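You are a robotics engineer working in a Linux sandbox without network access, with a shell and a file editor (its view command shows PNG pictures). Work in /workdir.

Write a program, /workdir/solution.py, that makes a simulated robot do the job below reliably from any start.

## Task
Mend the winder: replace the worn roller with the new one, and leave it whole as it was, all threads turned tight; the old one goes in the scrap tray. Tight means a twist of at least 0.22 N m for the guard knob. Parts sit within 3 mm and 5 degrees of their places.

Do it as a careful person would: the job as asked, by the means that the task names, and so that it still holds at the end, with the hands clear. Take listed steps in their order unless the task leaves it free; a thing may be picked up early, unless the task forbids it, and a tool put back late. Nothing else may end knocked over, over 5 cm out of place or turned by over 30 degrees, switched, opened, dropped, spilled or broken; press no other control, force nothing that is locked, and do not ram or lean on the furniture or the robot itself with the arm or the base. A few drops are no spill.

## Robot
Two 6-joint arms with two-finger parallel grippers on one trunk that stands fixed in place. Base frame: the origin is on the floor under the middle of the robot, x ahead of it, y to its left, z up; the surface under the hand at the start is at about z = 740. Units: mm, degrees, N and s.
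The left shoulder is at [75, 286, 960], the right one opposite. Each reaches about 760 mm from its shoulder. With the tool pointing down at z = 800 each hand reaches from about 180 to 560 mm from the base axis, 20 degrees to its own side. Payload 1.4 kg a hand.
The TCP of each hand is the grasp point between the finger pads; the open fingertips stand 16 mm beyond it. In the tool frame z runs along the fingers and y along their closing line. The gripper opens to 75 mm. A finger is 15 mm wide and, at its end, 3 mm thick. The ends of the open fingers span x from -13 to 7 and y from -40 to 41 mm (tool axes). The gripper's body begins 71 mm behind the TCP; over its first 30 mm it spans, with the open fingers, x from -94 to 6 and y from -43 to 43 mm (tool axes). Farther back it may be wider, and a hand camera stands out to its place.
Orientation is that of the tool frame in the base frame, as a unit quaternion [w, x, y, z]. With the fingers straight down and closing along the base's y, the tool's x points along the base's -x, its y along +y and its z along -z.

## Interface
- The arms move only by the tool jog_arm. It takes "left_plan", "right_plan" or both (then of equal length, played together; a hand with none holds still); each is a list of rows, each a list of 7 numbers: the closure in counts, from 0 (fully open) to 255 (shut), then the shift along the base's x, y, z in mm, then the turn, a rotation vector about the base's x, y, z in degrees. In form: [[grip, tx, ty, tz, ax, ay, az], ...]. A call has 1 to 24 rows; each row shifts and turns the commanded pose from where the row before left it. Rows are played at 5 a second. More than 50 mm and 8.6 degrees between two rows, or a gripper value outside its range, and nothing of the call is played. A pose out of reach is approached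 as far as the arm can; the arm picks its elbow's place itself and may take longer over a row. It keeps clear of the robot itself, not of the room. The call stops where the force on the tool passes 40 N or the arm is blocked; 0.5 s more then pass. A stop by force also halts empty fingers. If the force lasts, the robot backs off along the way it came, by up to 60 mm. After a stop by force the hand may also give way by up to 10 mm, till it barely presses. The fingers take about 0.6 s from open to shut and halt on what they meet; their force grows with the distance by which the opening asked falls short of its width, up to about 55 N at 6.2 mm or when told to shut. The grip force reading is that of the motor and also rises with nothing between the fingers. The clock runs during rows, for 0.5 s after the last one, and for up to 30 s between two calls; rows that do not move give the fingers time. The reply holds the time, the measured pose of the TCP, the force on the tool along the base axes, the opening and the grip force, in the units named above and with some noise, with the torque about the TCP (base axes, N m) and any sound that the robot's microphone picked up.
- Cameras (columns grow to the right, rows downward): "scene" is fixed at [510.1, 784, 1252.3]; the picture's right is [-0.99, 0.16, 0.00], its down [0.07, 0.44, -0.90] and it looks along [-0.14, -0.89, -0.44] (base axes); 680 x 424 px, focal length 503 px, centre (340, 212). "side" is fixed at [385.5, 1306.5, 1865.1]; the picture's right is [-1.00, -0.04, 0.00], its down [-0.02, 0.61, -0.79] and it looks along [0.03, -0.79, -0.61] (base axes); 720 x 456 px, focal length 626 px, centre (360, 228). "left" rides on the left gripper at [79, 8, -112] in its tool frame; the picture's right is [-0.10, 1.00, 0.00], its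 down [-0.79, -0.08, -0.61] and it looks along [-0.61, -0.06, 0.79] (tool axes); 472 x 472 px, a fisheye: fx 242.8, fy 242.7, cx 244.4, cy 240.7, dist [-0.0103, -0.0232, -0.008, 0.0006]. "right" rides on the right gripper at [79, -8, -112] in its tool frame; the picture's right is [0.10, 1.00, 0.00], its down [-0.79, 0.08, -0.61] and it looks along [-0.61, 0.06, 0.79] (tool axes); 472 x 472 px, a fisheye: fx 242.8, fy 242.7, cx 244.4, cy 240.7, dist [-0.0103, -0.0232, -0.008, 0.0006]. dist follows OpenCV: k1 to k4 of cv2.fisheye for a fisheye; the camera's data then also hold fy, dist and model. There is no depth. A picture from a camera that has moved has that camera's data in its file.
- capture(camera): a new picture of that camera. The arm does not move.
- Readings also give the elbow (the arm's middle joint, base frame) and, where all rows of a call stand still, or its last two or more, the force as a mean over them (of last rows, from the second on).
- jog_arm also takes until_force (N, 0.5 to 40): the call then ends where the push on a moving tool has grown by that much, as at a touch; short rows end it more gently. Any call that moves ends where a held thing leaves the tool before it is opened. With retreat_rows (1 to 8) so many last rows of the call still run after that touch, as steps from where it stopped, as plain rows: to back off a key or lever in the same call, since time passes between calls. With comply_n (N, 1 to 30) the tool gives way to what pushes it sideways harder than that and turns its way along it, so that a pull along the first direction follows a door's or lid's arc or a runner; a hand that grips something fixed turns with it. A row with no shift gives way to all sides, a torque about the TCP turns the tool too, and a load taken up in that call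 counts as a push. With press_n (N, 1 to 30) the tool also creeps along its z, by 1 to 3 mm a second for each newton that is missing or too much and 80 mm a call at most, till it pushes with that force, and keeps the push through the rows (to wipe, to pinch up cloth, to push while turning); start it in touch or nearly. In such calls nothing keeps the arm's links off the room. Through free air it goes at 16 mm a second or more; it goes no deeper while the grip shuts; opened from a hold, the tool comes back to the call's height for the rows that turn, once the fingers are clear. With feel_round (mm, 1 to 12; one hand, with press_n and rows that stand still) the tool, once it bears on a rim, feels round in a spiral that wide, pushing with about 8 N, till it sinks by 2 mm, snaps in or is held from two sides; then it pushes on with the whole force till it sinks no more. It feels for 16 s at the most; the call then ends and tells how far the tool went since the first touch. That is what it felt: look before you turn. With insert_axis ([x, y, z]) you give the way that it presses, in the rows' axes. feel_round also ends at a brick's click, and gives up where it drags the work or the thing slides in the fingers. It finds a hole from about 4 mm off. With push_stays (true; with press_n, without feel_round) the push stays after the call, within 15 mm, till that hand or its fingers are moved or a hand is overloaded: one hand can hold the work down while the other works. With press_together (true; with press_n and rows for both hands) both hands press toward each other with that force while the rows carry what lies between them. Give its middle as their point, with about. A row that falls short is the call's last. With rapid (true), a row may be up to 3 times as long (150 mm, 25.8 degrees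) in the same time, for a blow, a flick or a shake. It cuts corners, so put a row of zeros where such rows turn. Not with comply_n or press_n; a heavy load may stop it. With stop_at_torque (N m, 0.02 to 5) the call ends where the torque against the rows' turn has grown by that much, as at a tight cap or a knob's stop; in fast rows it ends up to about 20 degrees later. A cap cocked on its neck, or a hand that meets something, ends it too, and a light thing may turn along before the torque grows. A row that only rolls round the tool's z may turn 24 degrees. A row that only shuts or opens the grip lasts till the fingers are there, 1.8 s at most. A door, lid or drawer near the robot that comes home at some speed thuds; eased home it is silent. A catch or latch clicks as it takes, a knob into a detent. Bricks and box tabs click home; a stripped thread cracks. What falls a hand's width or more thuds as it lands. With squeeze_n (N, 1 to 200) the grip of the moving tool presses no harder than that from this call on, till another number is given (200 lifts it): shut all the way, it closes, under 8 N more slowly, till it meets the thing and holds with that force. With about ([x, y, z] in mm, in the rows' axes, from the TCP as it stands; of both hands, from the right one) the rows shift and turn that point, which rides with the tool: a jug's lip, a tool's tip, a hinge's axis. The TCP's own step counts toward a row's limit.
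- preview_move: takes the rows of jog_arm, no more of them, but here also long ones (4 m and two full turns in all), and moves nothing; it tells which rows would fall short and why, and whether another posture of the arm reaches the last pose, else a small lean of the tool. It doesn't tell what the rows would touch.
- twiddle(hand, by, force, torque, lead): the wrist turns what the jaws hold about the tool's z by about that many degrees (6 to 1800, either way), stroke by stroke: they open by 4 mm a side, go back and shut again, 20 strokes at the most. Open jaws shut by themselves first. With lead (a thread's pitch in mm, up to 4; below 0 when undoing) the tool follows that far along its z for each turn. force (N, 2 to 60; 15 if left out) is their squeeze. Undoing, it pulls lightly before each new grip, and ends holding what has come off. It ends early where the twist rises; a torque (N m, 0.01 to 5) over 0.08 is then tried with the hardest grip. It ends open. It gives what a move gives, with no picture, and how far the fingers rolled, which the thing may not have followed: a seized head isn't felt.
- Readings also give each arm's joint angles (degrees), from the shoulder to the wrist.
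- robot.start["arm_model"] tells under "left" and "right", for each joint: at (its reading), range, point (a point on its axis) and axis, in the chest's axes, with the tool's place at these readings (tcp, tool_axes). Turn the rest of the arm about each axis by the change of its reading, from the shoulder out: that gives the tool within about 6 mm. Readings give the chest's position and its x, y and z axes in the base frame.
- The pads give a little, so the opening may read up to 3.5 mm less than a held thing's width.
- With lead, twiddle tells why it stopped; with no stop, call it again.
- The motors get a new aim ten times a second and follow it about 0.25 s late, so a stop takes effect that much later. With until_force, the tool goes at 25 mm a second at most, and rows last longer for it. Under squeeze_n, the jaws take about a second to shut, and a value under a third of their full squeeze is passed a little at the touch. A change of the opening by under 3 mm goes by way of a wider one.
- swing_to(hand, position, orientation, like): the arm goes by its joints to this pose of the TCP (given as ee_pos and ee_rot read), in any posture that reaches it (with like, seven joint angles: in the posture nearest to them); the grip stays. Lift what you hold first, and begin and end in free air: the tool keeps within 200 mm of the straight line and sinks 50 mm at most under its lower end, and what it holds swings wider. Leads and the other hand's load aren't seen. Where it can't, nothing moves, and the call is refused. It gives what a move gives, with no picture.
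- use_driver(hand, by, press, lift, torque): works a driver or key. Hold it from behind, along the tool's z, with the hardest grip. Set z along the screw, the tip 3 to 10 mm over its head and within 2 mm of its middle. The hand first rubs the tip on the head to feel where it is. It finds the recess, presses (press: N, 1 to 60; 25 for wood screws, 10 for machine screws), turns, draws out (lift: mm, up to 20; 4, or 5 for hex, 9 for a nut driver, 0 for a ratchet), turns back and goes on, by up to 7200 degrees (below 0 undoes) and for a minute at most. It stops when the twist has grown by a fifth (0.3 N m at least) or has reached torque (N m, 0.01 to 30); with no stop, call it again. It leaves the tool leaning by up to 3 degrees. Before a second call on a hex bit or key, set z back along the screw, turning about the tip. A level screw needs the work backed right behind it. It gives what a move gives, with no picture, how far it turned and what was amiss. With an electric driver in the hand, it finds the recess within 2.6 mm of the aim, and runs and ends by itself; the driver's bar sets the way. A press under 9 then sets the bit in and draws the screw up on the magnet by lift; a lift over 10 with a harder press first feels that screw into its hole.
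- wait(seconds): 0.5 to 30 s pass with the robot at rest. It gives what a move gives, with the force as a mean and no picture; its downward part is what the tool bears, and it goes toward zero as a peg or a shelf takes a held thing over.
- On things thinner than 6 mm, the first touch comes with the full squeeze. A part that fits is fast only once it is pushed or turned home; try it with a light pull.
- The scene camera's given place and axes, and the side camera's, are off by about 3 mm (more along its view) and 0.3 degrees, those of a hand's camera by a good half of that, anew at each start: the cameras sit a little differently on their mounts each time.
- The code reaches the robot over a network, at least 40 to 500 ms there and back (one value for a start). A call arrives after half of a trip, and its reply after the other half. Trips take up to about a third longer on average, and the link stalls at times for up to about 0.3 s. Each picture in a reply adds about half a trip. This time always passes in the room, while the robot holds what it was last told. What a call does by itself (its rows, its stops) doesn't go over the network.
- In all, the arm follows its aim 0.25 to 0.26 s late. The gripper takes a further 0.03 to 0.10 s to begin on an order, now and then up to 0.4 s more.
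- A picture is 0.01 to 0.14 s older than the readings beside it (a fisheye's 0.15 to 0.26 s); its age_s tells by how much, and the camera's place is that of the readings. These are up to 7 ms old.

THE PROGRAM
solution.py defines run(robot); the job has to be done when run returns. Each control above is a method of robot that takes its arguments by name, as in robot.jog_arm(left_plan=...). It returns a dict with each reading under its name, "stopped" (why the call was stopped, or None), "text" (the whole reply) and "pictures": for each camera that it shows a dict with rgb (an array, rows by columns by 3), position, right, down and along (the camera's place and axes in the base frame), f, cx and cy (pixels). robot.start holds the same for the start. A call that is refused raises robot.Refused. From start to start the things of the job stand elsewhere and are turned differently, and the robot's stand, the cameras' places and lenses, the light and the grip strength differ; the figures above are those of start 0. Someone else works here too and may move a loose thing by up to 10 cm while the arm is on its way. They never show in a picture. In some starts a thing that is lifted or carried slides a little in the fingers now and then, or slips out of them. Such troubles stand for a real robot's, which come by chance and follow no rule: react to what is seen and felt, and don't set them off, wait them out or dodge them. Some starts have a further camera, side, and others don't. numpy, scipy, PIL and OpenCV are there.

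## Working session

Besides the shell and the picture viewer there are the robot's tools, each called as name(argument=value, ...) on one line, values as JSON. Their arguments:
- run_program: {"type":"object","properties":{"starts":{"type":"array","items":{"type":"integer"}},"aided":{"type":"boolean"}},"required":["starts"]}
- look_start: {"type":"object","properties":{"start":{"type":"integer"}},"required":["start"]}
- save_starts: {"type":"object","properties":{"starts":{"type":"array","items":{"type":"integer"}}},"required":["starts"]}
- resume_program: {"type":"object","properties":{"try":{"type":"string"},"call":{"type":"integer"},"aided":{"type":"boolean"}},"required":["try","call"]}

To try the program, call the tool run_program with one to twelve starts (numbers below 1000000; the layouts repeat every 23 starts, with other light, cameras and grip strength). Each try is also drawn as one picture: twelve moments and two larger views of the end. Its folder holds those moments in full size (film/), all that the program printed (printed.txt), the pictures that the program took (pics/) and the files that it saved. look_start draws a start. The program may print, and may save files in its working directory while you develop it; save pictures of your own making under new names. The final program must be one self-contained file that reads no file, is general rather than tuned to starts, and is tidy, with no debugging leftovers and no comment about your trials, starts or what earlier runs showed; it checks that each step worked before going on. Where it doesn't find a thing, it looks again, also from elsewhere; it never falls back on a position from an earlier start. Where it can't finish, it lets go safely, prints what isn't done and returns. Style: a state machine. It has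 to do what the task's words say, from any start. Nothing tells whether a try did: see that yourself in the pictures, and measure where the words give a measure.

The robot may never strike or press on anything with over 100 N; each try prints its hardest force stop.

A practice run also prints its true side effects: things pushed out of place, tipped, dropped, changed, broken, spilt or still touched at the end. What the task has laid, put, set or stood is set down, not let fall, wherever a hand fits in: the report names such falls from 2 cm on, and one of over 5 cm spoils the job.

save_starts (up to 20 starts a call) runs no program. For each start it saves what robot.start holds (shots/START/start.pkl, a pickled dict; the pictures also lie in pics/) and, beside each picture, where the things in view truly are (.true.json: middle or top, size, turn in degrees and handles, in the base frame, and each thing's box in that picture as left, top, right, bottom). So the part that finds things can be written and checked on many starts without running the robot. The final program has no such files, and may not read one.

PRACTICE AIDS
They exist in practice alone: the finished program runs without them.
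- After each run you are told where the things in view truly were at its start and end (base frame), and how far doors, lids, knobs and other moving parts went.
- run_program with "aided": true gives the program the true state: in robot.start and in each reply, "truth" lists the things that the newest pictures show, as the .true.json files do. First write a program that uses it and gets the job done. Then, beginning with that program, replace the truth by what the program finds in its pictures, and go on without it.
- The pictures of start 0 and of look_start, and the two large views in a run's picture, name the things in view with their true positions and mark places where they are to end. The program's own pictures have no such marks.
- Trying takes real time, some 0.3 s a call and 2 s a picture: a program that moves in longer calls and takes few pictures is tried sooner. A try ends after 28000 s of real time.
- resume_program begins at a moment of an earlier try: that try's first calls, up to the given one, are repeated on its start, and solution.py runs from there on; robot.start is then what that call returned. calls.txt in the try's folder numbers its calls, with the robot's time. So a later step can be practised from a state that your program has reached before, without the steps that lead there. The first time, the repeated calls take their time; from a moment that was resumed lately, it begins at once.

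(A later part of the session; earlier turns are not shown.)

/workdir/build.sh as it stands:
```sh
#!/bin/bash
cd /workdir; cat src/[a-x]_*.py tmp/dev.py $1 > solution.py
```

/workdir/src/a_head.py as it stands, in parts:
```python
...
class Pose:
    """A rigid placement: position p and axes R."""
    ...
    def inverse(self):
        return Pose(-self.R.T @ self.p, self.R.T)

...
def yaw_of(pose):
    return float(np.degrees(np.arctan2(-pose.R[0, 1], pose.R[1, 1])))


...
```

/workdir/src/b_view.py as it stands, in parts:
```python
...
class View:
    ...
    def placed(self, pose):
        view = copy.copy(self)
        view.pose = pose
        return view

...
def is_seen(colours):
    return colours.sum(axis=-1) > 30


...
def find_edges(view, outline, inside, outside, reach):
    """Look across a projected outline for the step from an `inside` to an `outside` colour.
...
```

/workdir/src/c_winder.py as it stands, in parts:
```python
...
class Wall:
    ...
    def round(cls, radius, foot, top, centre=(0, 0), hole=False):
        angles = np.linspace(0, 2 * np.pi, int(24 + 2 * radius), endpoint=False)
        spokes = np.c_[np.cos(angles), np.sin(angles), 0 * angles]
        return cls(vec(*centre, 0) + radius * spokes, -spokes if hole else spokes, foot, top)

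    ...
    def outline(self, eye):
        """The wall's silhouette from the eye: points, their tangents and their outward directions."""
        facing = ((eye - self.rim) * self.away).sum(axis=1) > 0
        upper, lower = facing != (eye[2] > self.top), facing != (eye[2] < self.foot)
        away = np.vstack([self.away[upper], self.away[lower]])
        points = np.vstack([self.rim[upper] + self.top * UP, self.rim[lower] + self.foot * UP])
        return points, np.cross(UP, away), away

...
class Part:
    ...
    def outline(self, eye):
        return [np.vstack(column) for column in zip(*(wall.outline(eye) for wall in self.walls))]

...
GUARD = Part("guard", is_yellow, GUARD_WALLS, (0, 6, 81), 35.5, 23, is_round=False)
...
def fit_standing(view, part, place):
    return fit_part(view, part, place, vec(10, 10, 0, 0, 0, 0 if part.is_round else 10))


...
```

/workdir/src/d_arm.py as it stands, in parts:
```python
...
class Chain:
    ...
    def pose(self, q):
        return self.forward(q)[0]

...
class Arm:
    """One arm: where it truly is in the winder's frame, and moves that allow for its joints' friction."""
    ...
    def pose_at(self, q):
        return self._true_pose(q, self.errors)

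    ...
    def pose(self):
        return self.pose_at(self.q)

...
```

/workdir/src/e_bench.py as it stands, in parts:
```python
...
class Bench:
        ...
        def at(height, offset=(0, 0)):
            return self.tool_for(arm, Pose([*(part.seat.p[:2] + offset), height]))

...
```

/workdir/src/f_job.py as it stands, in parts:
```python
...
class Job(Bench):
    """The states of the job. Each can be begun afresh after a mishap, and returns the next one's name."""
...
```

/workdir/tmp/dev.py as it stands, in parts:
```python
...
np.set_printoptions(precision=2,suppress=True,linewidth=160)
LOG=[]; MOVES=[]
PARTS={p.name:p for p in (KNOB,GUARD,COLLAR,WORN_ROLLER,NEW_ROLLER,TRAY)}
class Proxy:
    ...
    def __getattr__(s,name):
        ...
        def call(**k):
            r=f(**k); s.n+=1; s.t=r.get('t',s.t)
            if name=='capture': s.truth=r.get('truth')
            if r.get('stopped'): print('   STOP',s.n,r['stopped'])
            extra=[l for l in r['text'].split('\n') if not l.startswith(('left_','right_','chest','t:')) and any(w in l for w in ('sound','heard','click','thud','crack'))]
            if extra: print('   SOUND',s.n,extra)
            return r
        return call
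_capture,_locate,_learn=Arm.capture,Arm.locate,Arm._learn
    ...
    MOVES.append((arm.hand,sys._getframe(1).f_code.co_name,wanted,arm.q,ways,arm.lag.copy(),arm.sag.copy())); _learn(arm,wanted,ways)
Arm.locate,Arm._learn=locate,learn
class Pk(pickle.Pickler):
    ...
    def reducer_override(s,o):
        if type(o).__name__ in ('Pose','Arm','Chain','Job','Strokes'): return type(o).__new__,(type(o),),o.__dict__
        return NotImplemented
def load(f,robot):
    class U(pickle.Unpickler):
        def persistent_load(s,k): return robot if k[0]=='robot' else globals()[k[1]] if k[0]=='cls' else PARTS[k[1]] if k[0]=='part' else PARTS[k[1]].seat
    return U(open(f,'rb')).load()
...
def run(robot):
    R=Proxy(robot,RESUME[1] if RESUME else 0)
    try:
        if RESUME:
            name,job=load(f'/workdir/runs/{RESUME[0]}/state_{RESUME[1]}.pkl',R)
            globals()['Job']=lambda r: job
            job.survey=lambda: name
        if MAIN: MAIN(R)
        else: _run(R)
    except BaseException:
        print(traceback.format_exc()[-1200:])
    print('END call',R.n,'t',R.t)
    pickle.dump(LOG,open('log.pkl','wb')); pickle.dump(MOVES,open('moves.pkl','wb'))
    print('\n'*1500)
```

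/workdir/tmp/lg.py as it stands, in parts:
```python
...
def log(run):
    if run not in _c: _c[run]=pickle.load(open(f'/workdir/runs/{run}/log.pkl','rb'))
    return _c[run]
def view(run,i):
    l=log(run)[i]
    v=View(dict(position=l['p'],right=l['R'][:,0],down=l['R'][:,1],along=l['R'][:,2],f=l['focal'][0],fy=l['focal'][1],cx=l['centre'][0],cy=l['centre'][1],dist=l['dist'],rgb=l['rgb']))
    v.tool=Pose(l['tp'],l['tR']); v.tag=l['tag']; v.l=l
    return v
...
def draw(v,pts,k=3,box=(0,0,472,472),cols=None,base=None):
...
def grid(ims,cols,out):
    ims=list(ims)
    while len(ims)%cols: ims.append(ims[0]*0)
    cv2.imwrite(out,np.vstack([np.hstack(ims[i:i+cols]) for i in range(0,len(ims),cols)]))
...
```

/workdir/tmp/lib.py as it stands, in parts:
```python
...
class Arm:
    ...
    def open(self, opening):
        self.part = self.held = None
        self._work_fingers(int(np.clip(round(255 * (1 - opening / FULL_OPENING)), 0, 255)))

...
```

View /workdir/runs/014_start0/film.png

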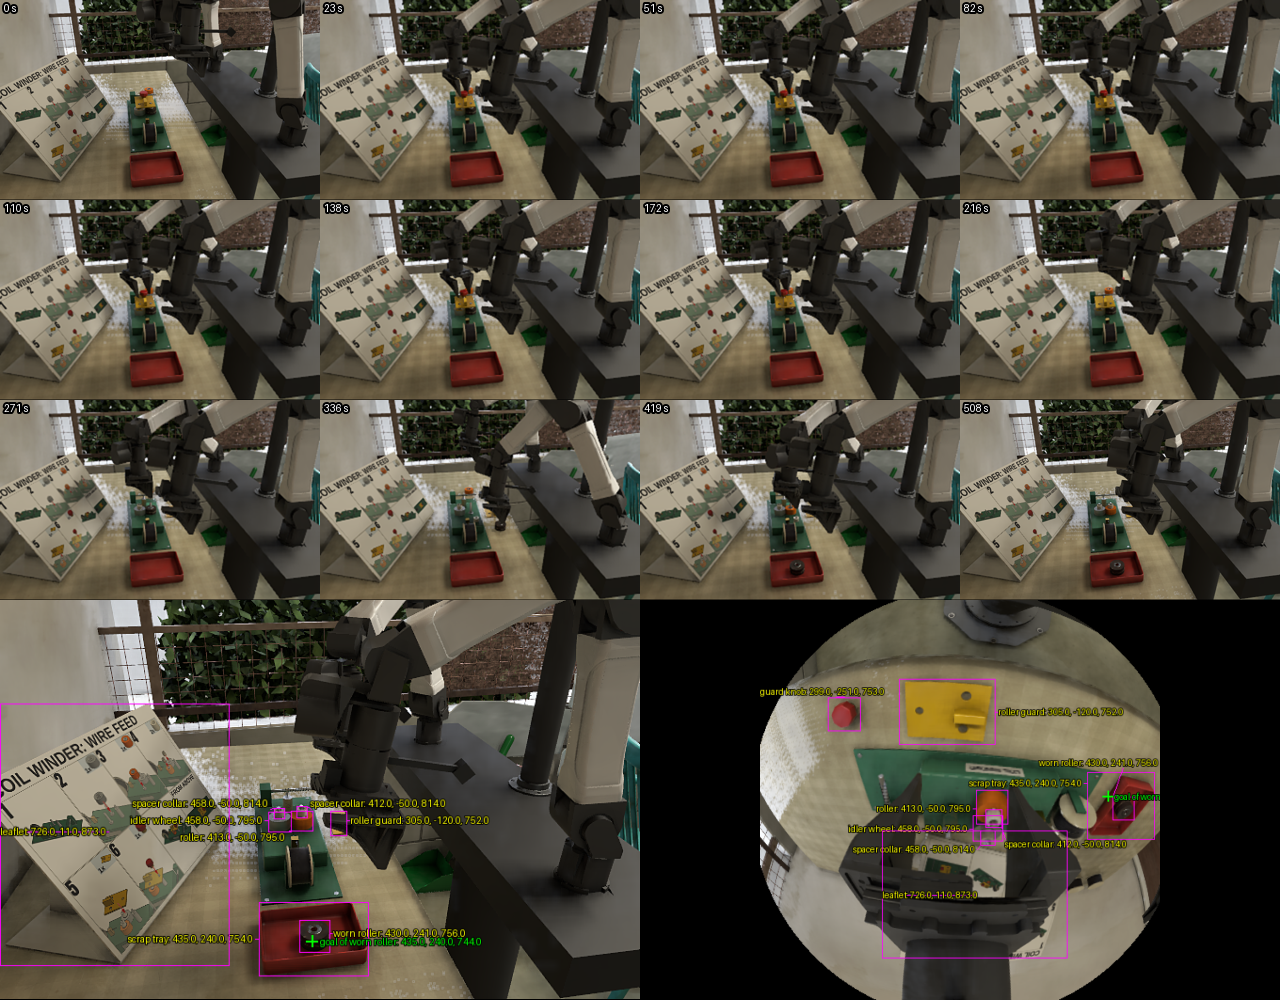

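```bash
cd /workdir && cat tmp/lg.py tmp/show.py; for s in 4 9 21; do echo == $s; grep -v '^$' runs/014_start$s/printed.txt | grep -v 'back\|pull' | cut -c1-170 | sed -n '/STATE take_off_guard/,/Traceback/p' | head -60; done
```

```text
from lib import *
import pickle
np.set_printoptions(precision=2,suppress=True,linewidth=200)
_c={}
def log(run):
    if run not in _c: _c[run]=pickle.load(open(f'/workdir/runs/{run}/log.pkl','rb'))
    return _c[run]
def view(run,i):
    l=log(run)[i]
    v=View(dict(position=l['p'],right=l['R'][:,0],down=l['R'][:,1],along=l['R'][:,2],f=l['focal'][0],fy=l['focal'][1],cx=l['centre'][0],cy=l['centre'][1],dist=l['dist'],rgb=l['rgb']))
    v.tool=Pose(l['tp'],l['tR']); v.tag=l['tag']; v.l=l
    return v
def tri(obs):
    A=np.zeros((3,3));b=np.zeros(3)
    for p,d in obs:
        M=np.eye(3)-np.outer(d,d);A+=M;b+=M@p
    x=np.linalg.solve(A,b); return x,[round(norm(np.cross(x-p,d)),2) for p,d in obs]
def draw(v,pts,k=3,box=(0,0,472,472),cols=None,base=None):
    x0,y0,x1,y1=box
    im=cv2.resize(np.clip(v.rgb[y0:y1,x0:x1,::-1]*v.gain[::-1],0,255).astype(np.uint8),None,fx=k,fy=k,interpolation=cv2.INTER_CUBIC) if base is None else base
    for j,P in enumerate(pts):
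        P=np.array(P,float)
        if len(P)==0: continue
        px=v.pixels(P) if P.shape[-1]==3 else P
        for u in px: cv2.circle(im,tuple(np.round(((u+.5-(x0,y0))*k-.5)*16).astype(int).tolist()),12,(cols or [(255,0,255),(255,255,0),(0,255,255),(255,255,255)])[j%4],-1,cv2.LINE_AA,4)
    return im
def grid(ims,cols,out):
    ims=list(ims)
    while len(ims)%cols: ims.append(ims[0]*0)
    cv2.imwrite(out,np.vstack([np.hstack(ims[i:i+cols]) for i in range(0,len(ims),cols)]))
def boxpts(lo,hi,step=3):
    P=[]
    for a in range(3):
        o=[b for b in range(3) if b!=a]
        for u in (lo[o[0]],hi[o[0]]):
            for w in (lo[o[1]],hi[o[1]]):
                for t in np.arange(lo[a],hi[a],step):
                    p=[0,0,0];p[a]=t;p[o[0]]=u;p[o[1]]=w;P.append(p)
    return np.array(P)
def circ(c,r,n=24): a=np.arange(n)*2*np.pi/n; return np.array(c)+r*np.c_[np.cos(a),np.sin(a),0*a]
import sys,pickle,cv2,numpy as np
# show.py run out cols scale x0 y0 x1 y1 idx...
a=sys.argv; L=pickle.load(open(f'runs/{a[1]}/log.pkl','rb')); cols=int(a[3]);k=float(a[4]);x0,y0,x1,y1=map(int,a[5:9]);ims=[]
for i in map(int,a[9:]):
    im=cv2.resize(L[i]['rgb'][y0:y1,x0:x1,::-1],None,fx=k,fy=k,interpolation=cv2.INTER_CUBIC)
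    cv2.putText(im,f"{i} {L[i]['tag']}",(3,14),0,.5,(0,255,255)); ims.append(im)
while len(ims)%cols: ims.append(ims[0]*0)
cv2.imwrite(a[2],np.vstack([np.hstack(ims[i:i+cols]) for i in range(0,len(ims),cols)]))
== 4
STATE take_off_guard call 115 t 271.1 lag [0.6  1.73 1.32 1.26 0.94 1.17] sag [ 0.04  0.03 -0.48  0.31  0.05  0.16]
  pic 12 call 119 r n 100 d 4.8 at [ -0.3   7.1 150.6] 0
  pic 13 call 121 r n 85 d 0.7 at [ -0.2   6.7 103.9] 0
  pic 14 call 123 r n 78 d 0.2 at [ -0.1   6.2 104. ] 0
   grasp guard 0.56 [ 0.65 -0.57  0.   -0.    0.   -0.29] lean 15 yaw -0.0 gap 35.4
  pic 15 call 125 r n 91 d 0.6 at [ -5.5   3.9 116. ] 0
   hold guard 0.65 [ 0.21  0.2  -0.39  0.11  0.31 -0.02]
  pic 16 call 126 r n 99 d 0.3 at [ -5.6   3.9 116.3] 0
   hold guard 0.63 [ 0.2   0.19 -0.37  0.09  0.3  -0.02]
take_off_guard: the right hand cannot get at [-130.  -40.    0.] for the guard
  pic 17 call 128 r n 101 d 1.3 at [ -9.4   1.8 120.6] 0
   hold guard 0.67 [ 0.23  0.17 -0.5   0.08  0.34  0.02]
ution.py", line 870, in best_grasp
    raise Trouble(f"the {arm.hand} hand cannot get at {place.p.round()} for the {part.name}")
<run_path>.Trouble: the right hand cannot get at [-130.  -40.    0.] for the guard
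During handling of the above exception, another exception occurred:
  File "solution.py", line 1312, in run
    else: _run(R)
          ~~~~^^^
  File "solution.py", line 1245, in run
    job.let_go()
    ~~~~~~~~~~^^
  File "solution.py", line 1231, in let_go
    self.lay_aside(arm, arm.pose.p[1])
    ~~~~~~~~~~~~~~^^^^^^^^^^^^^^^^^^^^
  File "solution.py", line 966, in lay_aside
    self.set_down(arm, self.free_spot(self.check_hold(arm), arm.part, wish))
    ~~~~~~~~~~~~~^^^^^^^^^^^^^^^^^^^^^^^^^^^^^^^^^^^^^^^^^^^^^^^^^^^^^^^^^^^
  File "solution.py", line 940, in set_down
    place, _ = self.best_grasp(arm, part, place, [-lean], part.is_round)
               ~~~~~~~~~~~~~~~^^^^^^^^^^^^^^^^^^^^^^^^^^^^^^^^^^^^^^^^^^
  File "solution.py", line 870, in best_grasp
    raise Trouble(f"the {arm.hand} hand cannot get at {place.p.round()} for the {part.name}")
<run_path>.Trouble: the right hand cannot get at [-130.    0.    0.] for the guard
END call 128 t 290.1
== 9
STATE take_off_guard call 107 t 261.2 lag [0.62 1.72 1.25 1.12 0.96 0.9 ] sag [ 0.02 -0.18 -0.37  0.19  0.   -0.  ]
  pic 12 call 111 r n 112 d 2.3 at [ -4.    4.7 147.8] 0
  pic 13 call 113 r n 88 d 0.8 at [ -0.9   4.2 102. ] 0
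  pic 14 call 120 r n 84 d 0.3 at [  0.1   6.8 101.7] 0
   grasp guard 0.51 [-0.67 -0.05  0.   -0.   -0.   -0.1 ] lean 10 yaw -0.0 gap 35.5
  pic 15 call 122 r n 97 d 0.9 at [ -1.8   5.8 123.7] 0
   hold guard 0.67 [ 0.52  0.5  -0.88  0.02 -0.13 -0.17]
  pic 16 call 123 r n 102 d 0.4 at [ -2.    5.7 123.4] 0
   hold guard 0.67 [ 0.54  0.5  -0.88  0.04 -0.12 -0.18]
take_off_guard: the right hand cannot get at [-130.  -40.    0.] for the guard
  pic 17 call 125 r n 104 d 0.7 at [ -3.2   4.9 126.6] 0
   hold guard 0.64 [ 0.51  0.48 -0.88  0.03 -0.07 -0.17]
ution.py", line 870, in best_grasp
    raise Trouble(f"the {arm.hand} hand cannot get at {place.p.round()} for the {part.name}")
<run_path>.Trouble: the right hand cannot get at [-130.  -40.    0.] for the guard
During handling of the above exception, another exception occurred:
  File "solution.py", line 1312, in run
    else: _run(R)
          ~~~~^^^
  File "solution.py", line 1245, in run
    job.let_go()
    ~~~~~~~~~~^^
  File "solution.py", line 1231, in let_go
    self.lay_aside(arm, arm.pose.p[1])
    ~~~~~~~~~~~~~~^^^^^^^^^^^^^^^^^^^^
  File "solution.py", line 966, in lay_aside
    self.set_down(arm, self.free_spot(self.check_hold(arm), arm.part, wish))
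    ~~~~~~~~~~~~~^^^^^^^^^^^^^^^^^^^^^^^^^^^^^^^^^^^^^^^^^^^^^^^^^^^^^^^^^^^
  File "solution.py", line 940, in set_down
    place, _ = self.best_grasp(arm, part, place, [-lean], part.is_round)
               ~~~~~~~~~~~~~~~^^^^^^^^^^^^^^^^^^^^^^^^^^^^^^^^^^^^^^^^^^
  File "solution.py", line 870, in best_grasp
    raise Trouble(f"the {arm.hand} hand cannot get at {place.p.round()} for the {part.name}")
<run_path>.Trouble: the right hand cannot get at [-130.    0.    0.] for the guard
END call 125 t 289.3
== 21
STATE take_off_guard call 97 t 221.7 lag [0.72 1.68 1.28 0.88 0.97 1.07] sag [-0.13 -0.31  0.18 -0.13  0.06  0.03]
  pic 12 call 101 r n 174 d 3.3 at [  5.3   3.5 144.4] 0
  pic 13 call 103 r n 166 d 0.3 at [  2.8   5.7 103.6] 0
  pic 14 call 106 r n 162 d 0.7 at [ -1.2   7.1 104.7] 0
   grasp guard 0.51 [-0.25 -2.09  0.   -0.   -0.    0.02] lean 0 yaw -0.0 gap 35.5
  pic 15 call 108 r n 165 d 0.8 at [  1.7   8.2 124.1] 0
   hold guard 0.75 [ 0.64  0.6  -1.58 -0.08  0.51 -0.08]
  pic 16 call 109 r n 166 d 0.1 at [  1.7   8.2 124.1] 0
   hold guard 0.75 [ 0.62  0.56 -1.56 -0.1   0.48 -0.06]
  pic 17 call 113 r n 98 d 1.1 at [-134.4 -293.2   55.1] 0
   hold guard 0.58 [ 0.56  0.48 -1.76  0.01  1.25 -0.13]
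STATE take_off_collar call 117 t 253.7 lag [0.82 1.48 0.89 0.72 0.92 1.09] sag [-0.12 -0.63  0.35 -0.05  0.1   0.05]
  pic 18 call 121 r n 180 d 0.4 at [-22.7   0.5 130.1] 0
  pic 19 call 123 r n 125 d 0.6 at [-20.7   0.8  87. ] 0
  pic 20 call 127 r n 117 d 0.3 at [-22.6   1.5  87.7] 0
   grasp collar 0.52 [ 0.34 -1.06  0.   -0.    0.    0.  ] lean 0 yaw -0.0 gap 19.0
  pic 21 call 129 r n 174 d 0.1 at [-20.9   2.3 126.7] 0
   hold collar 0.67 [ 0.28 -0.05 -0.11  0.    0.53  0.  ]
  pic 22 call 132 r n 32 d 0.6 at [-38.2  62.4  94.8] 120
   hold collar 0.63 [ 0.33 -0.07 -0.43 -0.    0.35 -0.  ]
STATE take_off_worn_roller call 136 t 287.8 lag [0.88 1.53 1.17 1.03 0.92 1.12] sag [-0.07 -0.71  0.49 -0.2   0.1   0.14]
  pic 23 call 141 r n 164 d 0.8 at [-19.5  -1.3 106.5] -1
  pic 24 call 143 r n 113 d 0.7 at [-22.5  -1.4  62.3] 0
  pic 25 call 145 r n 101 d 0.3 at [-22.    1.8  62.5] 0
   grasp worn roller 0.56 [ 0.58 -2.01 -0.   -0.    0.   -0.  ] lean 0 yaw -0.0 gap 43.2
  pic 26 call 147 r n 172 d 0.0 at [-21.7   1.9 124.4] 0
   hold worn roller 0.82 [-0.94  0.64  2.4   0.03  0.18 -0.  ]
  pic 27 call 148 r n 177 d 0.1 at [-21.8   1.8 124.4] 0
   hold worn roller 0.9 [-0.15  0.35  0.26  0.02 -0.29  0.  ]
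  pic 28 call 151 r n 57 d 2.0 at [-87.4 131.3  55. ] 46
   hold worn roller 0.85 [-0.02  0.31  1.26  0.02  0.61 -0.  ]
take_off_worn_roller: the worn roller does not go all the way down
  pic 29 call 157 r n 123 d 0.9 at [-33.2  85.1 113.7] -1
   hold worn roller 0.75 [ 0.34  0.37  0.49  0.01 -0.2  -0.  ]
  pic 30 call 162 r n 189 d 2.0 at [ 26.9   5.3 110.2] -6
   hold worn roller 0.85 [-0.06  0.19  1.15  0.02  0.16 -0.  ]
  ~~~~~~~~~~~~~^^^^^^^^^^^^^^^^^^^^^^^^^^^^^^^^^^^^^^^^^^^^^^^^^^^^^^^^^^^
  File "solution.py", line 944, in set_down
    self.lower(arm, place)
    ~~~~~~~~~~^^^^^^^^^^^^
  File "solution.py", line 955, in lower
    raise Trouble(f"the {arm.part.name} does not go all the way down")
<run_path>.Trouble: the worn roller does not go all the way down
During handling of the above exception, another exception occurred:
  File "solution.py", line 1312, in run
    else: _run(R)
          ~~~~^^^
  File "solution.py", line 1245, in run
    job.let_go()
    ~~~~~~~~~~^^
  File "solution.py", line 1231, in let_go
    self.lay_aside(arm, arm.pose.p[1])
    ~~~~~~~~~~~~~~^^^^^^^^^^^^^^^^^^^^
  File "solution.py", line 966, in lay_aside
    self.set_down(arm, self.free_spot(self.check_hold(arm), arm.part, wish))
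    ~~~~~~~~~~~~~^^^^^^^^^^^^^^^^^^^^^^^^^^^^^^^^^^^^^^^^^^^^^^^^^^^^^^^^^^^
  File "solution.py", line 944, in set_down
    self.lower(arm, place)
    ~~~~~~~~~~^^^^^^^^^^^^
  File "solution.py", line 955, in lower
```

```bash
cd /workdir && cat src/[a-x]_*.py > tmp/lib.py; sed -n '120,128p' runs/014_start4/calls.txt | cut -c1-400; cd tmp; python - <<'EOF'
from lg import *
for r,idx in (('014_start4',range(12,18)),('014_start9',range(12,18)),('014_start21',range(12,31)),('014_start0',range(12,18))):
    for i in idx:
        l=log(r)[i]; print(r,i,l['tag'],l['tp'],l['q'])
import pickle
s=pickle.load(open('/workdir/shots/4/start.pkl','rb')); print(s['arm_model']['right']['range'])
EOF
```

```text
120 282.0 s jog_arm
121 282.3 s capture
122 284.4 s jog_arm
123 284.6 s capture
124 287.2 s jog_arm
125 287.4 s capture
126 287.8 s capture
127 290.1 s jog_arm
128 290.3 s capture
014_start4 12 take_off_guard hover_over [ -0.27   7.12 150.57] [24.78 55.2  43.81 74.01 96.31 22.4 ]
014_start4 13 take_off_guard pick_up [ -0.23   6.72 103.93] [24.73 55.94 53.1  64.64 96.29 22.4 ]
014_start4 14 take_off_guard pick_up [ -0.13   6.22 103.99] [24.71 55.96 53.01 64.74 96.4  22.4 ]
014_start4 15 take_off_guard check_hold [ -5.51   3.91 116.  ] [24.77 56.88 48.44 70.36 96.41 22.29]
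014_start4 16 take_off_guard check_hold [ -5.62   3.87 116.33] [24.77 56.88 48.44 70.36 96.41 22.29]
014_start4 17 take_off_guard check_hold [ -9.4    1.77 120.63] [24.7  57.78 45.61 73.52 96.4  22.3 ]
014_start9 12 take_off_guard hover_over [ -3.99   4.73 147.79] [39.7  52.06 48.21 70.44 98.3  38.99]
014_start9 13 take_off_guard pick_up [ -0.92   4.16 101.96] [39.45 52.56 57.66 60.19 98.18 39.1 ]
014_start9 14 take_off_guard pick_up [  0.09   6.79 101.72] [39.57 52.56 57.72 59.59 98.01 39.3 ]
014_start9 15 take_off_guard check_hold [ -1.81   5.79 123.71] [39.61 52.2  53.21 64.92 98.   39.2 ]
014_start9 16 take_off_guard check_hold [ -1.96   5.67 123.37] [39.61 52.2  53.21 64.92 98.   39.2 ]
014_start9 17 take_off_guard check_hold [ -3.16   4.89 126.64] [39.65 52.18 52.63 65.95 97.98 39.2 ]
014_start21 12 take_off_guard hover_over [  5.31   3.52 144.37] [21.11 35.83 79.92 68.2  89.9  23.6 ]
014_start21 13 take_off_guard pick_up [  2.8    5.74 103.55] [21.34 37.96 86.08 59.81 89.48 24.  ]
014_start21 14 take_off_guard pick_up [ -1.2    7.14 104.66] [21.31 37.98 85.98 60.59 88.49 23.3 ]
014_start21 15 take_off_guard check_hold [  1.71   8.25 124.14] [21.3  37.64 81.92 65.47 88.4  23.3 ]
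014_start21 16 take_off_guard check_hold [  1.73   8.18 124.15] [21.3  37.64 81.92 65.47 88.4  23.3 ]
014_start21 17 take_off_guard check_hold [-134.44 -293.24   55.05] [-30.52  21.88 125.3   39.01  89.52 -28.4 ]
014_start21 18 take_off_collar hover_over [-22.71   0.54 130.1 ] [21.92 30.48 91.81 61.33 89.29 24.  ]
014_start21 19 take_off_collar pick_up [-20.75   0.84  86.96] [21.9  34.69 95.63 53.53 89.4  24.4 ]
014_start21 20 take_off_collar pick_up [-22.6    1.47  87.74] [21.87 34.76 95.49 54.12 88.91 24.4 ]
014_start21 21 take_off_collar check_hold [-20.93   2.26 126.66] [21.81 31.99 90.43 62.04 88.7  24.3 ]
014_start21 22 take_off_collar check_hold [-38.2   62.44  94.83] [ 41.43  30.54 100.47  53.21  89.99 -76.  ]
014_start21 23 take_off_worn_roller hover_over [-19.55  -1.32 106.47] [21.65 32.63 94.07 56.94 89.68 24.6 ]
014_start21 24 take_off_worn_roller pick_up [-22.53  -1.37  62.27] [21.83 36.59 98.69 48.4  89.48 24.1 ]
014_start21 25 take_off_worn_roller pick_up [-21.99   1.8   62.46] [21.9  36.56 98.74 47.96 88.8  24.3 ]
014_start21 26 take_off_worn_roller check_hold [-21.68   1.86 124.38] [21.85 30.93 92.41 60.   88.68 24.21]
014_start21 27 take_off_worn_roller check_hold [-21.76   1.84 124.4 ] [21.85 30.93 92.41 60.   88.68 24.21]
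014_start21 28 take_off_worn_roller check_hold [-87.41 131.33  55.02] [47.34 42.53 90.34 50.32 89.08  3.5 ]
014_start21 29 take_off_worn_roller check_hold [-33.15  85.14 113.7 ] [24.63 48.27 73.43 72.35 65.03 22.59]
014_start21 30 take_off_worn_roller check_hold [ 26.92   5.32 110.21] [14.25 52.81 63.5  78.   73.68 19.31]
014_start0 12 take_off_guard hover_over [ -4.11   5.35 147.06] [33.38 51.09 50.94 74.35 91.11 30.99]
014_start0 13 take_off_guard pick_up [ -0.78   6.59 104.26] [33.29 52.19 58.63 65.14 91.   30.6 ]
014_start0 14 take_off_guard pick_up [ -0.76   6.71 104.27] [33.29 52.19 58.58 65.08 91.   30.6 ]
014_start0 15 take_off_guard check_hold [  0.43   7.47 132.41] [33.29 51.77 52.82 71.04 91.   30.6 ]
014_start0 16 take_off_guard check_hold [  0.36   7.44 132.38] [33.29 51.77 52.82 71.04 91.   30.6 ]
014_start0 17 take_off_guard check_hold [-131.25  -40.44   54.35] [ 38.31  28.39 112.42  35.72  90.99  35.8 ]
[[-148.0, 173.0], [-88.0, 118.0], [0.0, 0.0], [2.0, 175.0], [-88.0, 88.0], [2.0, 178.0], [-118.0, 118.0]]
```

View /workdir/runs/014_start21/film.png

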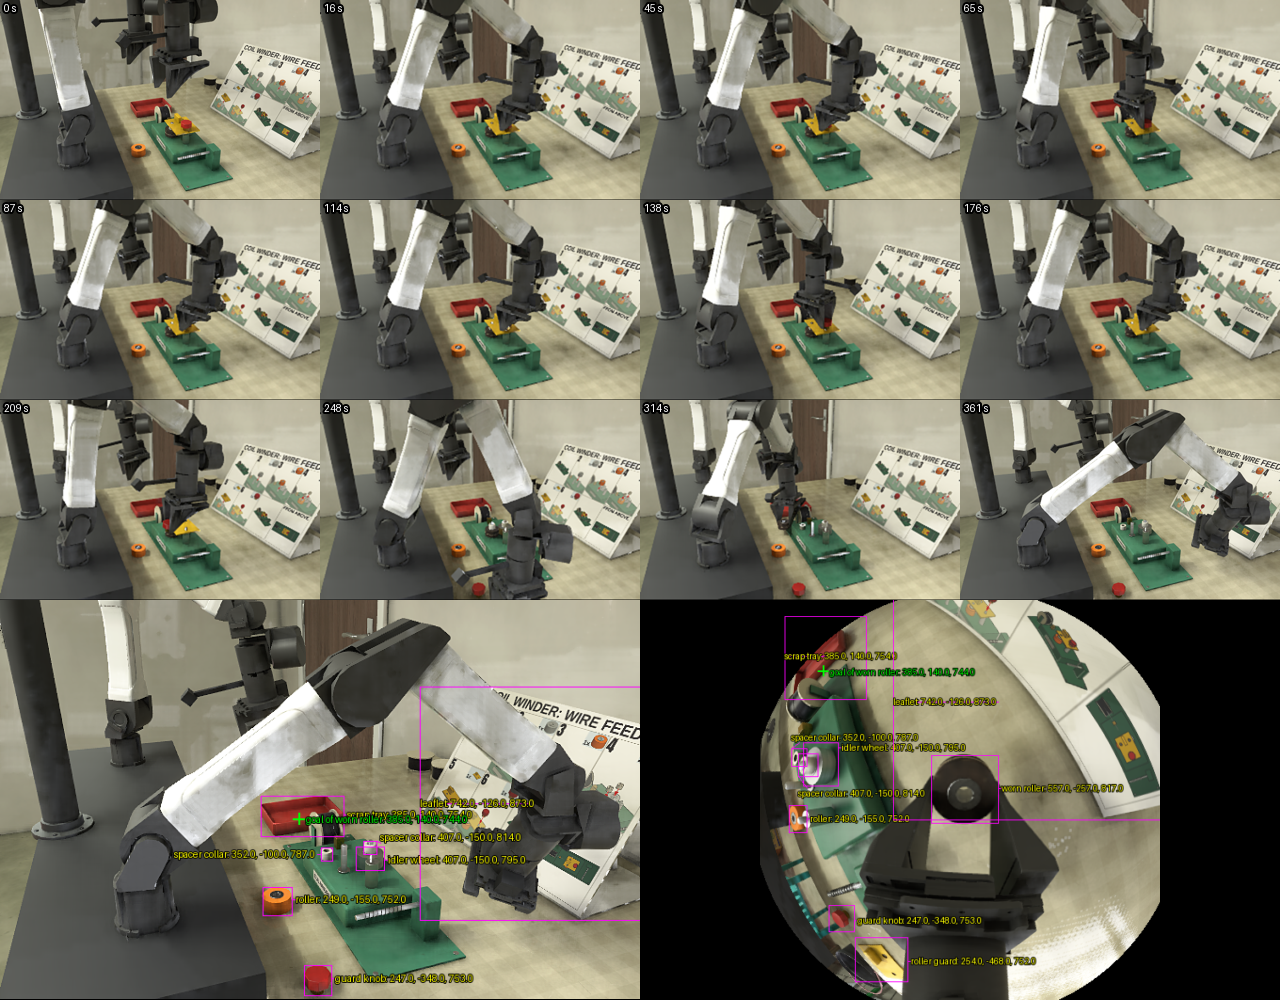

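```bash
cd /workdir && python - <<'EOF'
p='tmp/dev.py'
s=open(p).read()
s=s.replace("LOG=[]; MOVES=[]","LOG=[]; MOVES=[]; CALLS=[]; PLAYS=[]")
s=s.replace("""            if name=='capture': s.truth=r.get('truth')
""","""            if name=='capture': s.truth=r.get('truth')
            else: CALLS.append((s.n,s.state,name,k,{a:b for a,b in r.items() if a!='pictures'}))
""")
s=s.replace("""            extra=[l for l in r['text'].split('\\n') if not l.startswith(('left_','right_','chest','t:')) and any(w in l for w in ('sound','heard','click','thud','crack'))]
            if extra: print('   SOUND',s.n,extra)
""","""            extra=[l[:300] for l in r['text'].split('\\n') if l.strip() and not l.startswith(('left_','right_','chest','t:'))]
            if extra and name!='capture' and not all(l.startswith(QUIET) for l in extra): print('   TEXT',s.n,extra)
""")
s=s.replace("Arm.locate,Arm._learn=locate,learn","""_play=Arm.play
def play(arm,path,**o):
    q0=arm.q; r=_play(arm,path,**o)
    PLAYS.append(dict(call=arm.robot.n,hand=arm.hand,who=[sys._getframe(i).f_code.co_name for i in (1,2,3)],q0=q0,path=np.array(path),sag=arm.sag.copy(),lag=arm.lag.copy(),q=arm.q,part=arm.part and arm.part.name,f=arm.reply[arm.hand+'_ft_force'],pose=arm.pose.p,want=arm.pose_at(path[-1]).p))
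    return r
Arm.locate,Arm._learn,Arm.play=locate,learn,play
QUIET=('Played',)""")
s=s.replace("pickle.dump(MOVES,open('moves.pkl','wb'))","pickle.dump(MOVES,open('moves.pkl','wb')); pickle.dump(CALLS,open('calls.pkl','wb')); pickle.dump(PLAYS,open('plays.pkl','wb'))")
open(p,'w').write(s)
p='src/e_bench.py'
s=open(p).read()
s=s.replace("place, [-lean], part.is_round","place, [lean], part.is_round")
open(p,'w').write(s)
EOF
cat > tmp/x.py <<'EOF'
RESUME=('014_start4',115); STOP='take_off_worn_roller'
EOF
./build.sh tmp/x.py
```

```text
(no output)
```

resume_program(try="014_start4", call=115, aided=true)

```text
start 4: the program ran to its end; ended at 271 s after 0 calls; force stops 0; side effects: none; picture: runs/015_start4/film.png
truly, at the start (base frame, mm): roller middle [583.0, -31.0, 752.0], turned 155.0 degrees; idler wheel middle [508.0, -100.0, 795.0], turned -90.0 degrees; spacer collar middle [463.0, -100.0, 814.0], turned -90.0 degrees; spacer collar middle [508.0, -100.0, 814.0], turned -90.0 degrees; roller guard middle [485.0, -122.0, 833.0], turned -90.0 degrees; guard knob middle [485.0, -155.0, 838.0], turned -90.0 degrees; worn roller middle [463.0, -100.0, 795.0], turned -90.0 degrees; scrap tray top [485.0, 190.0, 744.0], turned 0.0 degrees; scrap tray middle [485.0, 190.0, 754.0], turned 0.0 degrees
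truly, at the end (base frame, mm): roller middle [583.0, -31.0, 752.0], turned 155.0 degrees; idler wheel middle [508.0, -100.0, 795.0], turned -90.0 degrees; spacer collar middle [463.0, -100.0, 814.0], turned -90.0 degrees; spacer collar middle [508.0, -100.0, 814.0], turned -90.0 degrees; roller guard middle [485.0, -122.0, 833.0], turned -92.0 degrees; guard knob middle [348.0, -297.0, 753.0], turned 10.0 degrees; worn roller middle [463.0, -100.0, 795.0], turned -90.0 degrees; scrap tray top [485.0, 190.0, 744.0], turned 0.0 degrees; scrap tray middle [485.0, 190.0, 754.0], turned 0.0 degrees
STATE take_off_guard call 115 t 271.1 lag [0.6  1.73 1.32 1.26 0.94 1.17] sag [ 0.04  0.03 -0.48  0.31  0.05  0.16]
Traceback (most recent call last):
  File "solution.py", line 1319, in run
    else: _run(R)
          ~~~~^^^
  File "solution.py", line 1241, in run
    state, mishaps = getattr(job, state)(), 0
                     ~~~~~~~~~~~~~~~~~~~^^
  File "solution.py", line 1303, in g
    Pk(open(f'state_{R.n}.pkl','wb')).dump((name,job))
    ~~~~~~~~~~~~~~~~~~~~~~~~~~~~~~~~~~~~~~^^^^^^^^^^^^
AttributeError: Can't get local object 'run.<locals>.<lambda>'

END call 115 t 271.1
```

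```bash
cd /workdir && python - <<'EOF'
p='tmp/dev.py'
s=open(p).read()
s=s.replace("""            globals()['Job']=lambda r: job
            job.survey=lambda: name
""","""            Job.survey=lambda job: name
            Job.__new__=lambda cls,*a: job
            Job.__init__=lambda *a: None
""")
s=s.replace("return type(o).__new__,(type(o),),o.__dict__","return object.__new__,(type(o),),o.__dict__")
open(p,'w').write(s)
EOF
tail -32 tmp/dev.py; ./build.sh tmp/x.py
```

```text
def load(f,robot):
    class U(pickle.Unpickler):
        def persistent_load(s,k): return robot if k[0]=='robot' else globals()[k[1]] if k[0]=='cls' else PARTS[k[1]] if k[0]=='part' else PARTS[k[1]].seat
    return U(open(f,'rb')).load()
def hook(name):
    f=getattr(Job,name)
    def g(job):
        R=job.right.robot; R.state=name
        print(f'STATE {name} call {R.n} t {R.t}', 'lag',job.right.lag,'sag',job.right.sag)
        Pk(open(f'state_{R.n}.pkl','wb')).dump((name,job))
        if name==STOP: raise SystemExit
        return f(job)
    setattr(Job,name,g)
for _n in list(Job.__dict__):
    if _n.startswith(('survey','take_off','scrap','fit_','tighten','withdraw','inspect')): hook(_n)
RESUME=STOP=MAIN=None
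_run=run
def run(robot):
    R=Proxy(robot,RESUME[1] if RESUME else 0)
    try:
        if RESUME:
            name,job=load(f'/workdir/runs/{RESUME[0]}/state_{RESUME[1]}.pkl',R)
            Job.survey=lambda job: name
            Job.__new__=lambda cls,*a: job
            Job.__init__=lambda *a: None
        if MAIN: MAIN(R)
        else: _run(R)
    except BaseException:
        print(traceback.format_exc()[-1200:])
    print('END call',R.n,'t',R.t)
    pickle.dump(LOG,open('log.pkl','wb')); pickle.dump(MOVES,open('moves.pkl','wb')); pickle.dump(CALLS,open('calls.pkl','wb')); pickle.dump(PLAYS,open('plays.pkl','wb'))
    print('\n'*1500)
```

resume_program(try="014_start4", call=115, aided=true)

```text
start 4: the program ran to its end; ended at 332 s after 35 calls; force stops 0; side effects: none; picture: runs/016_start4/film.png
truly, at the start (base frame, mm): roller middle [583.0, -31.0, 752.0], turned 155.0 degrees; idler wheel middle [508.0, -100.0, 795.0], turned -90.0 degrees; spacer collar middle [463.0, -100.0, 814.0], turned -90.0 degrees; spacer collar middle [508.0, -100.0, 814.0], turned -90.0 degrees; roller guard middle [485.0, -122.0, 833.0], turned -90.0 degrees; guard knob middle [485.0, -155.0, 838.0], turned -90.0 degrees; worn roller middle [463.0, -100.0, 795.0], turned -90.0 degrees; scrap tray top [485.0, 190.0, 744.0], turned 0.0 degrees; scrap tray middle [485.0, 190.0, 754.0], turned 0.0 degrees
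truly, at the end (base frame, mm): roller middle [583.0, -31.0, 752.0], turned 155.0 degrees; idler wheel middle [508.0, -100.0, 795.0], turned -90.0 degrees; spacer collar middle [445.0, -38.0, 787.0], turned -89.0 degrees; spacer collar middle [508.0, -100.0, 814.0], turned -90.0 degrees; roller guard middle [355.0, -170.0, 752.0], turned -90.0 degrees; guard knob middle [348.0, -297.0, 753.0], turned 10.0 degrees; worn roller middle [462.0, -100.0, 795.0], turned -90.0 degrees; scrap tray top [485.0, 190.0, 744.0], turned 0.0 degrees; scrap tray middle [485.0, 190.0, 754.0], turned 0.0 degrees; leaflet middle [802.0, -2.0, 873.0], turned -74.0 degrees
oints allow a turn about the tool's z of: [90.0, -150.0]"]
   TEXT 146 ["right joints allow a turn about the tool's z of: [90.0, -150.0]"]
  pic 10 call 147 r n 100 d 1.8 at [-39.3  63.3  87.4] 0
   hold collar 0.89 [ 0.63 -0.   -1.15 -0.   -0.93  0.  ]
   TEXT 148 ["right joints allow a turn about the tool's z of: [90.0, -150.0]"]
   TEXT 149 ["right joints allow a turn about the tool's z of: [90.0, -150.0]"]
   TEXT 150 ["right joints allow a turn about the tool's z of: [90.0, -150.0]"]
STATE take_off_worn_roller call 150 t 331.9 lag [0.6  1.81 1.37 1.46 0.98 1.05] sag [ 0.04  0.13 -0.49  0.35  0.02  0.19]
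Traceback (most recent call last):
  File "solution.py", line 1320, in run
    else: _run(R)
          ~~~~^^^
  File "solution.py", line 1241, in run
    state, mishaps = getattr(job, state)(), 0
                     ~~~~~~~~~~~~~~~~~~~^^
  File "solution.py", line 1304, in g
    if name==STOP: raise SystemExit
                   ^^^^^^^^^^^^^^^^
SystemExit

END call 150 t 331.9
```

```bash
cd /workdir && cat > tmp/pl.py <<'EOF'
import pickle,sys,numpy as np
np.set_printoptions(precision=2,suppress=True,linewidth=220)
run=sys.argv[1]; a,b=(int(sys.argv[2]),int(sys.argv[3])) if len(sys.argv)>2 else (0,9999)
for p in pickle.load(open(f'/workdir/runs/{run}/plays.pkl','rb')):
    if a<=p['call']<=b: print(p['call'],p['hand'][0],'/'.join(p['who'][::-1])[:30].ljust(30),(p['part'] or '-')[:6],'want dq',p['path'][-1]-p['q0'],'miss',p['q']-p['path'][-1],'xyz',(p['pose']-p['want']).round(1),'f',p['f'])
EOF
python tmp/pl.py 016_start4; python - <<'EOF'
import pickle
C=pickle.load(open('/workdir/runs/016_start4/calls.pkl','rb'))
print(C[3][4]['text']); print(C[3][4].keys())
print({l[:60] for c in C for l in c[4]['text'].split('\n') if not l.startswith(('left_','right_','chest','t:'))})
EOF
```

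```text
117 r travel/swing/follow            - want dq [ 0.   -3.86 -2.72  6.57 -0.   -0.  ] miss [-0.1  -0.11 -1.1   0.36 -0.   -0.1 ] xyz [ 5.9 -0.6  4.9] f [-1.0, 0.2, 0.2]
118 r travel/swing/follow            - want dq [ 24.14  36.66 -71.29  32.32  -2.98  -5.65] miss [ 0.02 -0.   -0.6  -0.34 -0.05 -0.34] xyz [3.3 1.6 3. ] f [-0.7, -0.3, -0.4]
120 r line/through/follow            - want dq [-0.12  1.02  8.27 -8.79 -0.05  0.23] miss [ 0.03 -0.    0.22  0.06  0.05 -0.12] xyz [-1.2 -0.5 -1. ] f [1.9, 1.6, 2.0]
124 r line/through/follow            guard want dq [-0.   -0.18 -5.8   5.98 -0.   -0.  ] miss [ 0.06  1.21  1.09 -0.51  0.12 -0.1 ] xyz [ -4.2  -1.8 -15.3] f [-1.1, -0.7, -2.0]
127 r travel/swing/follow            guard want dq [-0.    0.27 -4.5   4.23 -0.   -0.  ] miss [-0.02  1.08  0.21  0.05 -0.03  0.01] xyz [ -2.5  -1.2 -10.1] f [-4.3, -1.2, -2.5]
128 r travel/swing/follow            guard want dq [  1.88 -36.95  60.12 -26.12   0.46   2.31] miss [ 0.04  0.01  0.27  0.23 -0.43  0.29] xyz [-3.   0.4 -1.3] f [-0.7, 0.3, -0.8]
129 r travel/swing/follow            guard want dq [ -0.04   7.63   7.41 -15.56   0.43  -0.29] miss [ 0.16  1.15  0.13 -0.09 -0.04 -0.01] xyz [-3.9 -0.7 -7.6] f [1.9, 0.6, -2.5]
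131 r line/through/follow            guard want dq [-0.3   2.88  1.84 -5.92 -0.35  0.1 ] miss [-0.01  0.8   0.11 -0.23  0.   -0.09] xyz [-2.3 -1.3 -5.3] f [0.4, -0.1, -1.0]
132 r line/through/follow            guard want dq [ 0.    0.33  0.08 -0.42  0.    0.  ] miss [-0.01  0.07 -0.11 -0.1   0.05 -0.01] xyz [ 1.   0.3 -0. ] f [-0.9, 0.1, 3.0]
134 r line/through/follow            - want dq [-0.   -6.17 -2.52  8.69 -0.   -0.  ] miss [-0.13 -0.01 -0.12  0.08  0.01 -0.1 ] xyz [ 0.8 -0.7  0.5] f [0.1, 0.1, -1.0]
136 r travel/swing/follow            - want dq [ 0.   -1.77 -1.23  3.    0.    0.  ] miss [-0.08 -0.32  0.02 -0.32 -0.01  0.  ] xyz [2.  0.5 2. ] f [1.4, 1.0, -0.2]
137 r travel/swing/follow            - want dq [ -1.98  27.87 -59.09  35.56  -2.57  -1.73] miss [-0.16 -0.55  0.95 -0.31  0.19 -0.27] xyz [-0.9 -2.7  0.3] f [-1.4, -1.5, -0.7]
139 r line/through/follow            - want dq [ 0.23  1.7   6.89 -8.6  -0.1   0.19] miss [-0.04  0.04  0.38 -0.21  0.1   0.01] xyz [-0.7 -1.  -2. ] f [0.2, 0.0, 0.4]
143 r line/through/follow            collar want dq [-0.   -1.15 -7.19  8.35 -0.   -0.  ] miss [-0.04  0.5  -0.47  0.57 -0.08 -0.11] xyz [-1.1 -0.7 -2. ] f [-0.1, -1.0, -0.8]
145 r travel/swing/follow            collar want dq [ 7.24  6.96 -9.71  2.64  1.23  7.22] miss [-0.01 -0.47  0.5   0.06 -0.04 -0.12] xyz [-1.2 -0.8  1.8] f [1.4, 1.7, 0.8]
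146 r travel/swing/follow            collar want dq [ 0.01  0.41  3.03 -3.53  0.04  0.12] miss [ 0.01  0.96 -0.47  0.19 -0.05  0.08] xyz [-1.  -0.2 -6.1] f [1.1, 1.0, 0.0]
148 r line/through/follow            collar want dq [-0.05  0.08  4.58 -5.51 -0.09  0.08] miss [ 0.13  0.03  1.63 -0.99  0.1  -0.09] xyz [-3.6 -1.3 -7.4] f [0.3, 0.0, 0.2]
150 r line/through/follow            - want dq [-0.   -1.2  -7.93  9.13 -0.   -0.  ] miss [-0.04  0.66 -0.    0.15  0.02 -0.1 ] xyz [-1.5 -1.5 -5.5] f [0.4, 0.5, 0.4]
t: 281.6
left_ee_pos: [391.6, 194.8, 912.6]
left_ee_rot: [0.1, -0.017, 0.995, -0.02]
left_ft_force: [0.6, 0.1, 0.2]
left_moment: [-0.04, 0.01, 0.01]
left_finger_gap: 75.1
left_grip_force: 0.0
left_joint angles: [16.0, 16.4, 0.0, 100.3, 51.7, 91.2, 17.8]
left_elbow: [149.8, 276.3, 1211.2]
right_ee_pos: [493.4, -103.2, 840.0]
right_ee_rot: [0.071, -0.019, 0.997, -0.029]
right_ft_force: [1.9, 1.6, 2.0]
right_moment: [-0.02, 0.02, -0.05]
right_finger_gap: 52.6
right_grip_force: 0.1
right_joint angles: [24.6, 56.1, 0.0, 52.9, 64.8, 96.3, 22.1]
right_elbow: [276.3, -200.3, 1108.2]
right joints allow a turn about the tool's z of: [90.0, -140.0]
chest position: [0.1, 0.0, 959.9]
chest axes: [[1.0, 0.0, 0.0], [0.0, 1.0, 0.0], [0.0, 0.0, 1.0]]
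dict_keys(['stopped', 'text', 't', 'left_ee_pos', 'left_ee_rot', 'left_ft_force', 'left_moment', 'left_finger_gap', 'left_grip_force', 'left_joint angles', 'left_elbow', 'right_ee_pos', 'right_ee_rot', 'right_ft_force', 'right_moment', 'right_finger_gap', 'right_grip_force', 'right_joint angles', 'right_elbow', "right joints allow a turn about the tool's z of", 'chest position', 'chest axes', 'truth'])
{"right joints allow a turn about the tool's z of: [90.0, -150", "right joints allow a turn about the tool's z of: [90.0, -140"}
```

```bash
cd /workdir && sed -i "s/QUIET=('Played',)/QUIET=('right joints allow','left joints allow')/" tmp/dev.py && cd tmp && python - <<'EOF'
from lg import *
ims=[]
for r,i,pl in (('014_start0',48,Pose([-130,-42,0])),('014_start0',49,Pose([-130,-42,0])),('014_start0',14,GUARD.seat),('014_start4',14,GUARD.seat),('014_start0',17,None),('014_start4',15,None)):
    v=view(r,i)
    if pl is None: pl=v.tool*Pose(*v.l['held'])
    p,sh=fit_standing(v,GUARD,pl)
    loc=v.placed(p.inverse()*v.pose)
    o=GUARD.outline(loc.pose.p)
    e=find_edges(loc,o,GUARD.colour,lambda c:is_seen(c)&~GUARD.colour(c),2)
    print(r,i,p.p,yaw_of(p),sh,len(o[0]),len(e[0]))
    ims.append(draw(v,[p.at(o[0]),e[1]],k=2,box=(60,100,400,360)))
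grid(ims,2,'/workdir/tmp/o.png')
EOF
```

```text
014_start0 48 [-129.41  -42.37   -0.  ] -0.21131825526743617 0.602803738317757 217 214
014_start0 49 [-129.21  -42.06   -0.  ] -0.08497810434395327 0.4292682926829268 217 167
014_start0 14 [-0.45  4.85 81.  ] 0.12411372501045786 0.5608465608465608 217 164
014_start4 14 [ 0.65  5.43 81.  ] -0.28857304805042755 0.5641025641025641 217 147
014_start0 17 [-130.7   -42.25   31.1 ] -0.3809319796836323 0.7037037037037037 217 184
014_start4 15 [-5.44  2.83 93.02] -0.05718589360211504 0.6307692307692307 217 150
```

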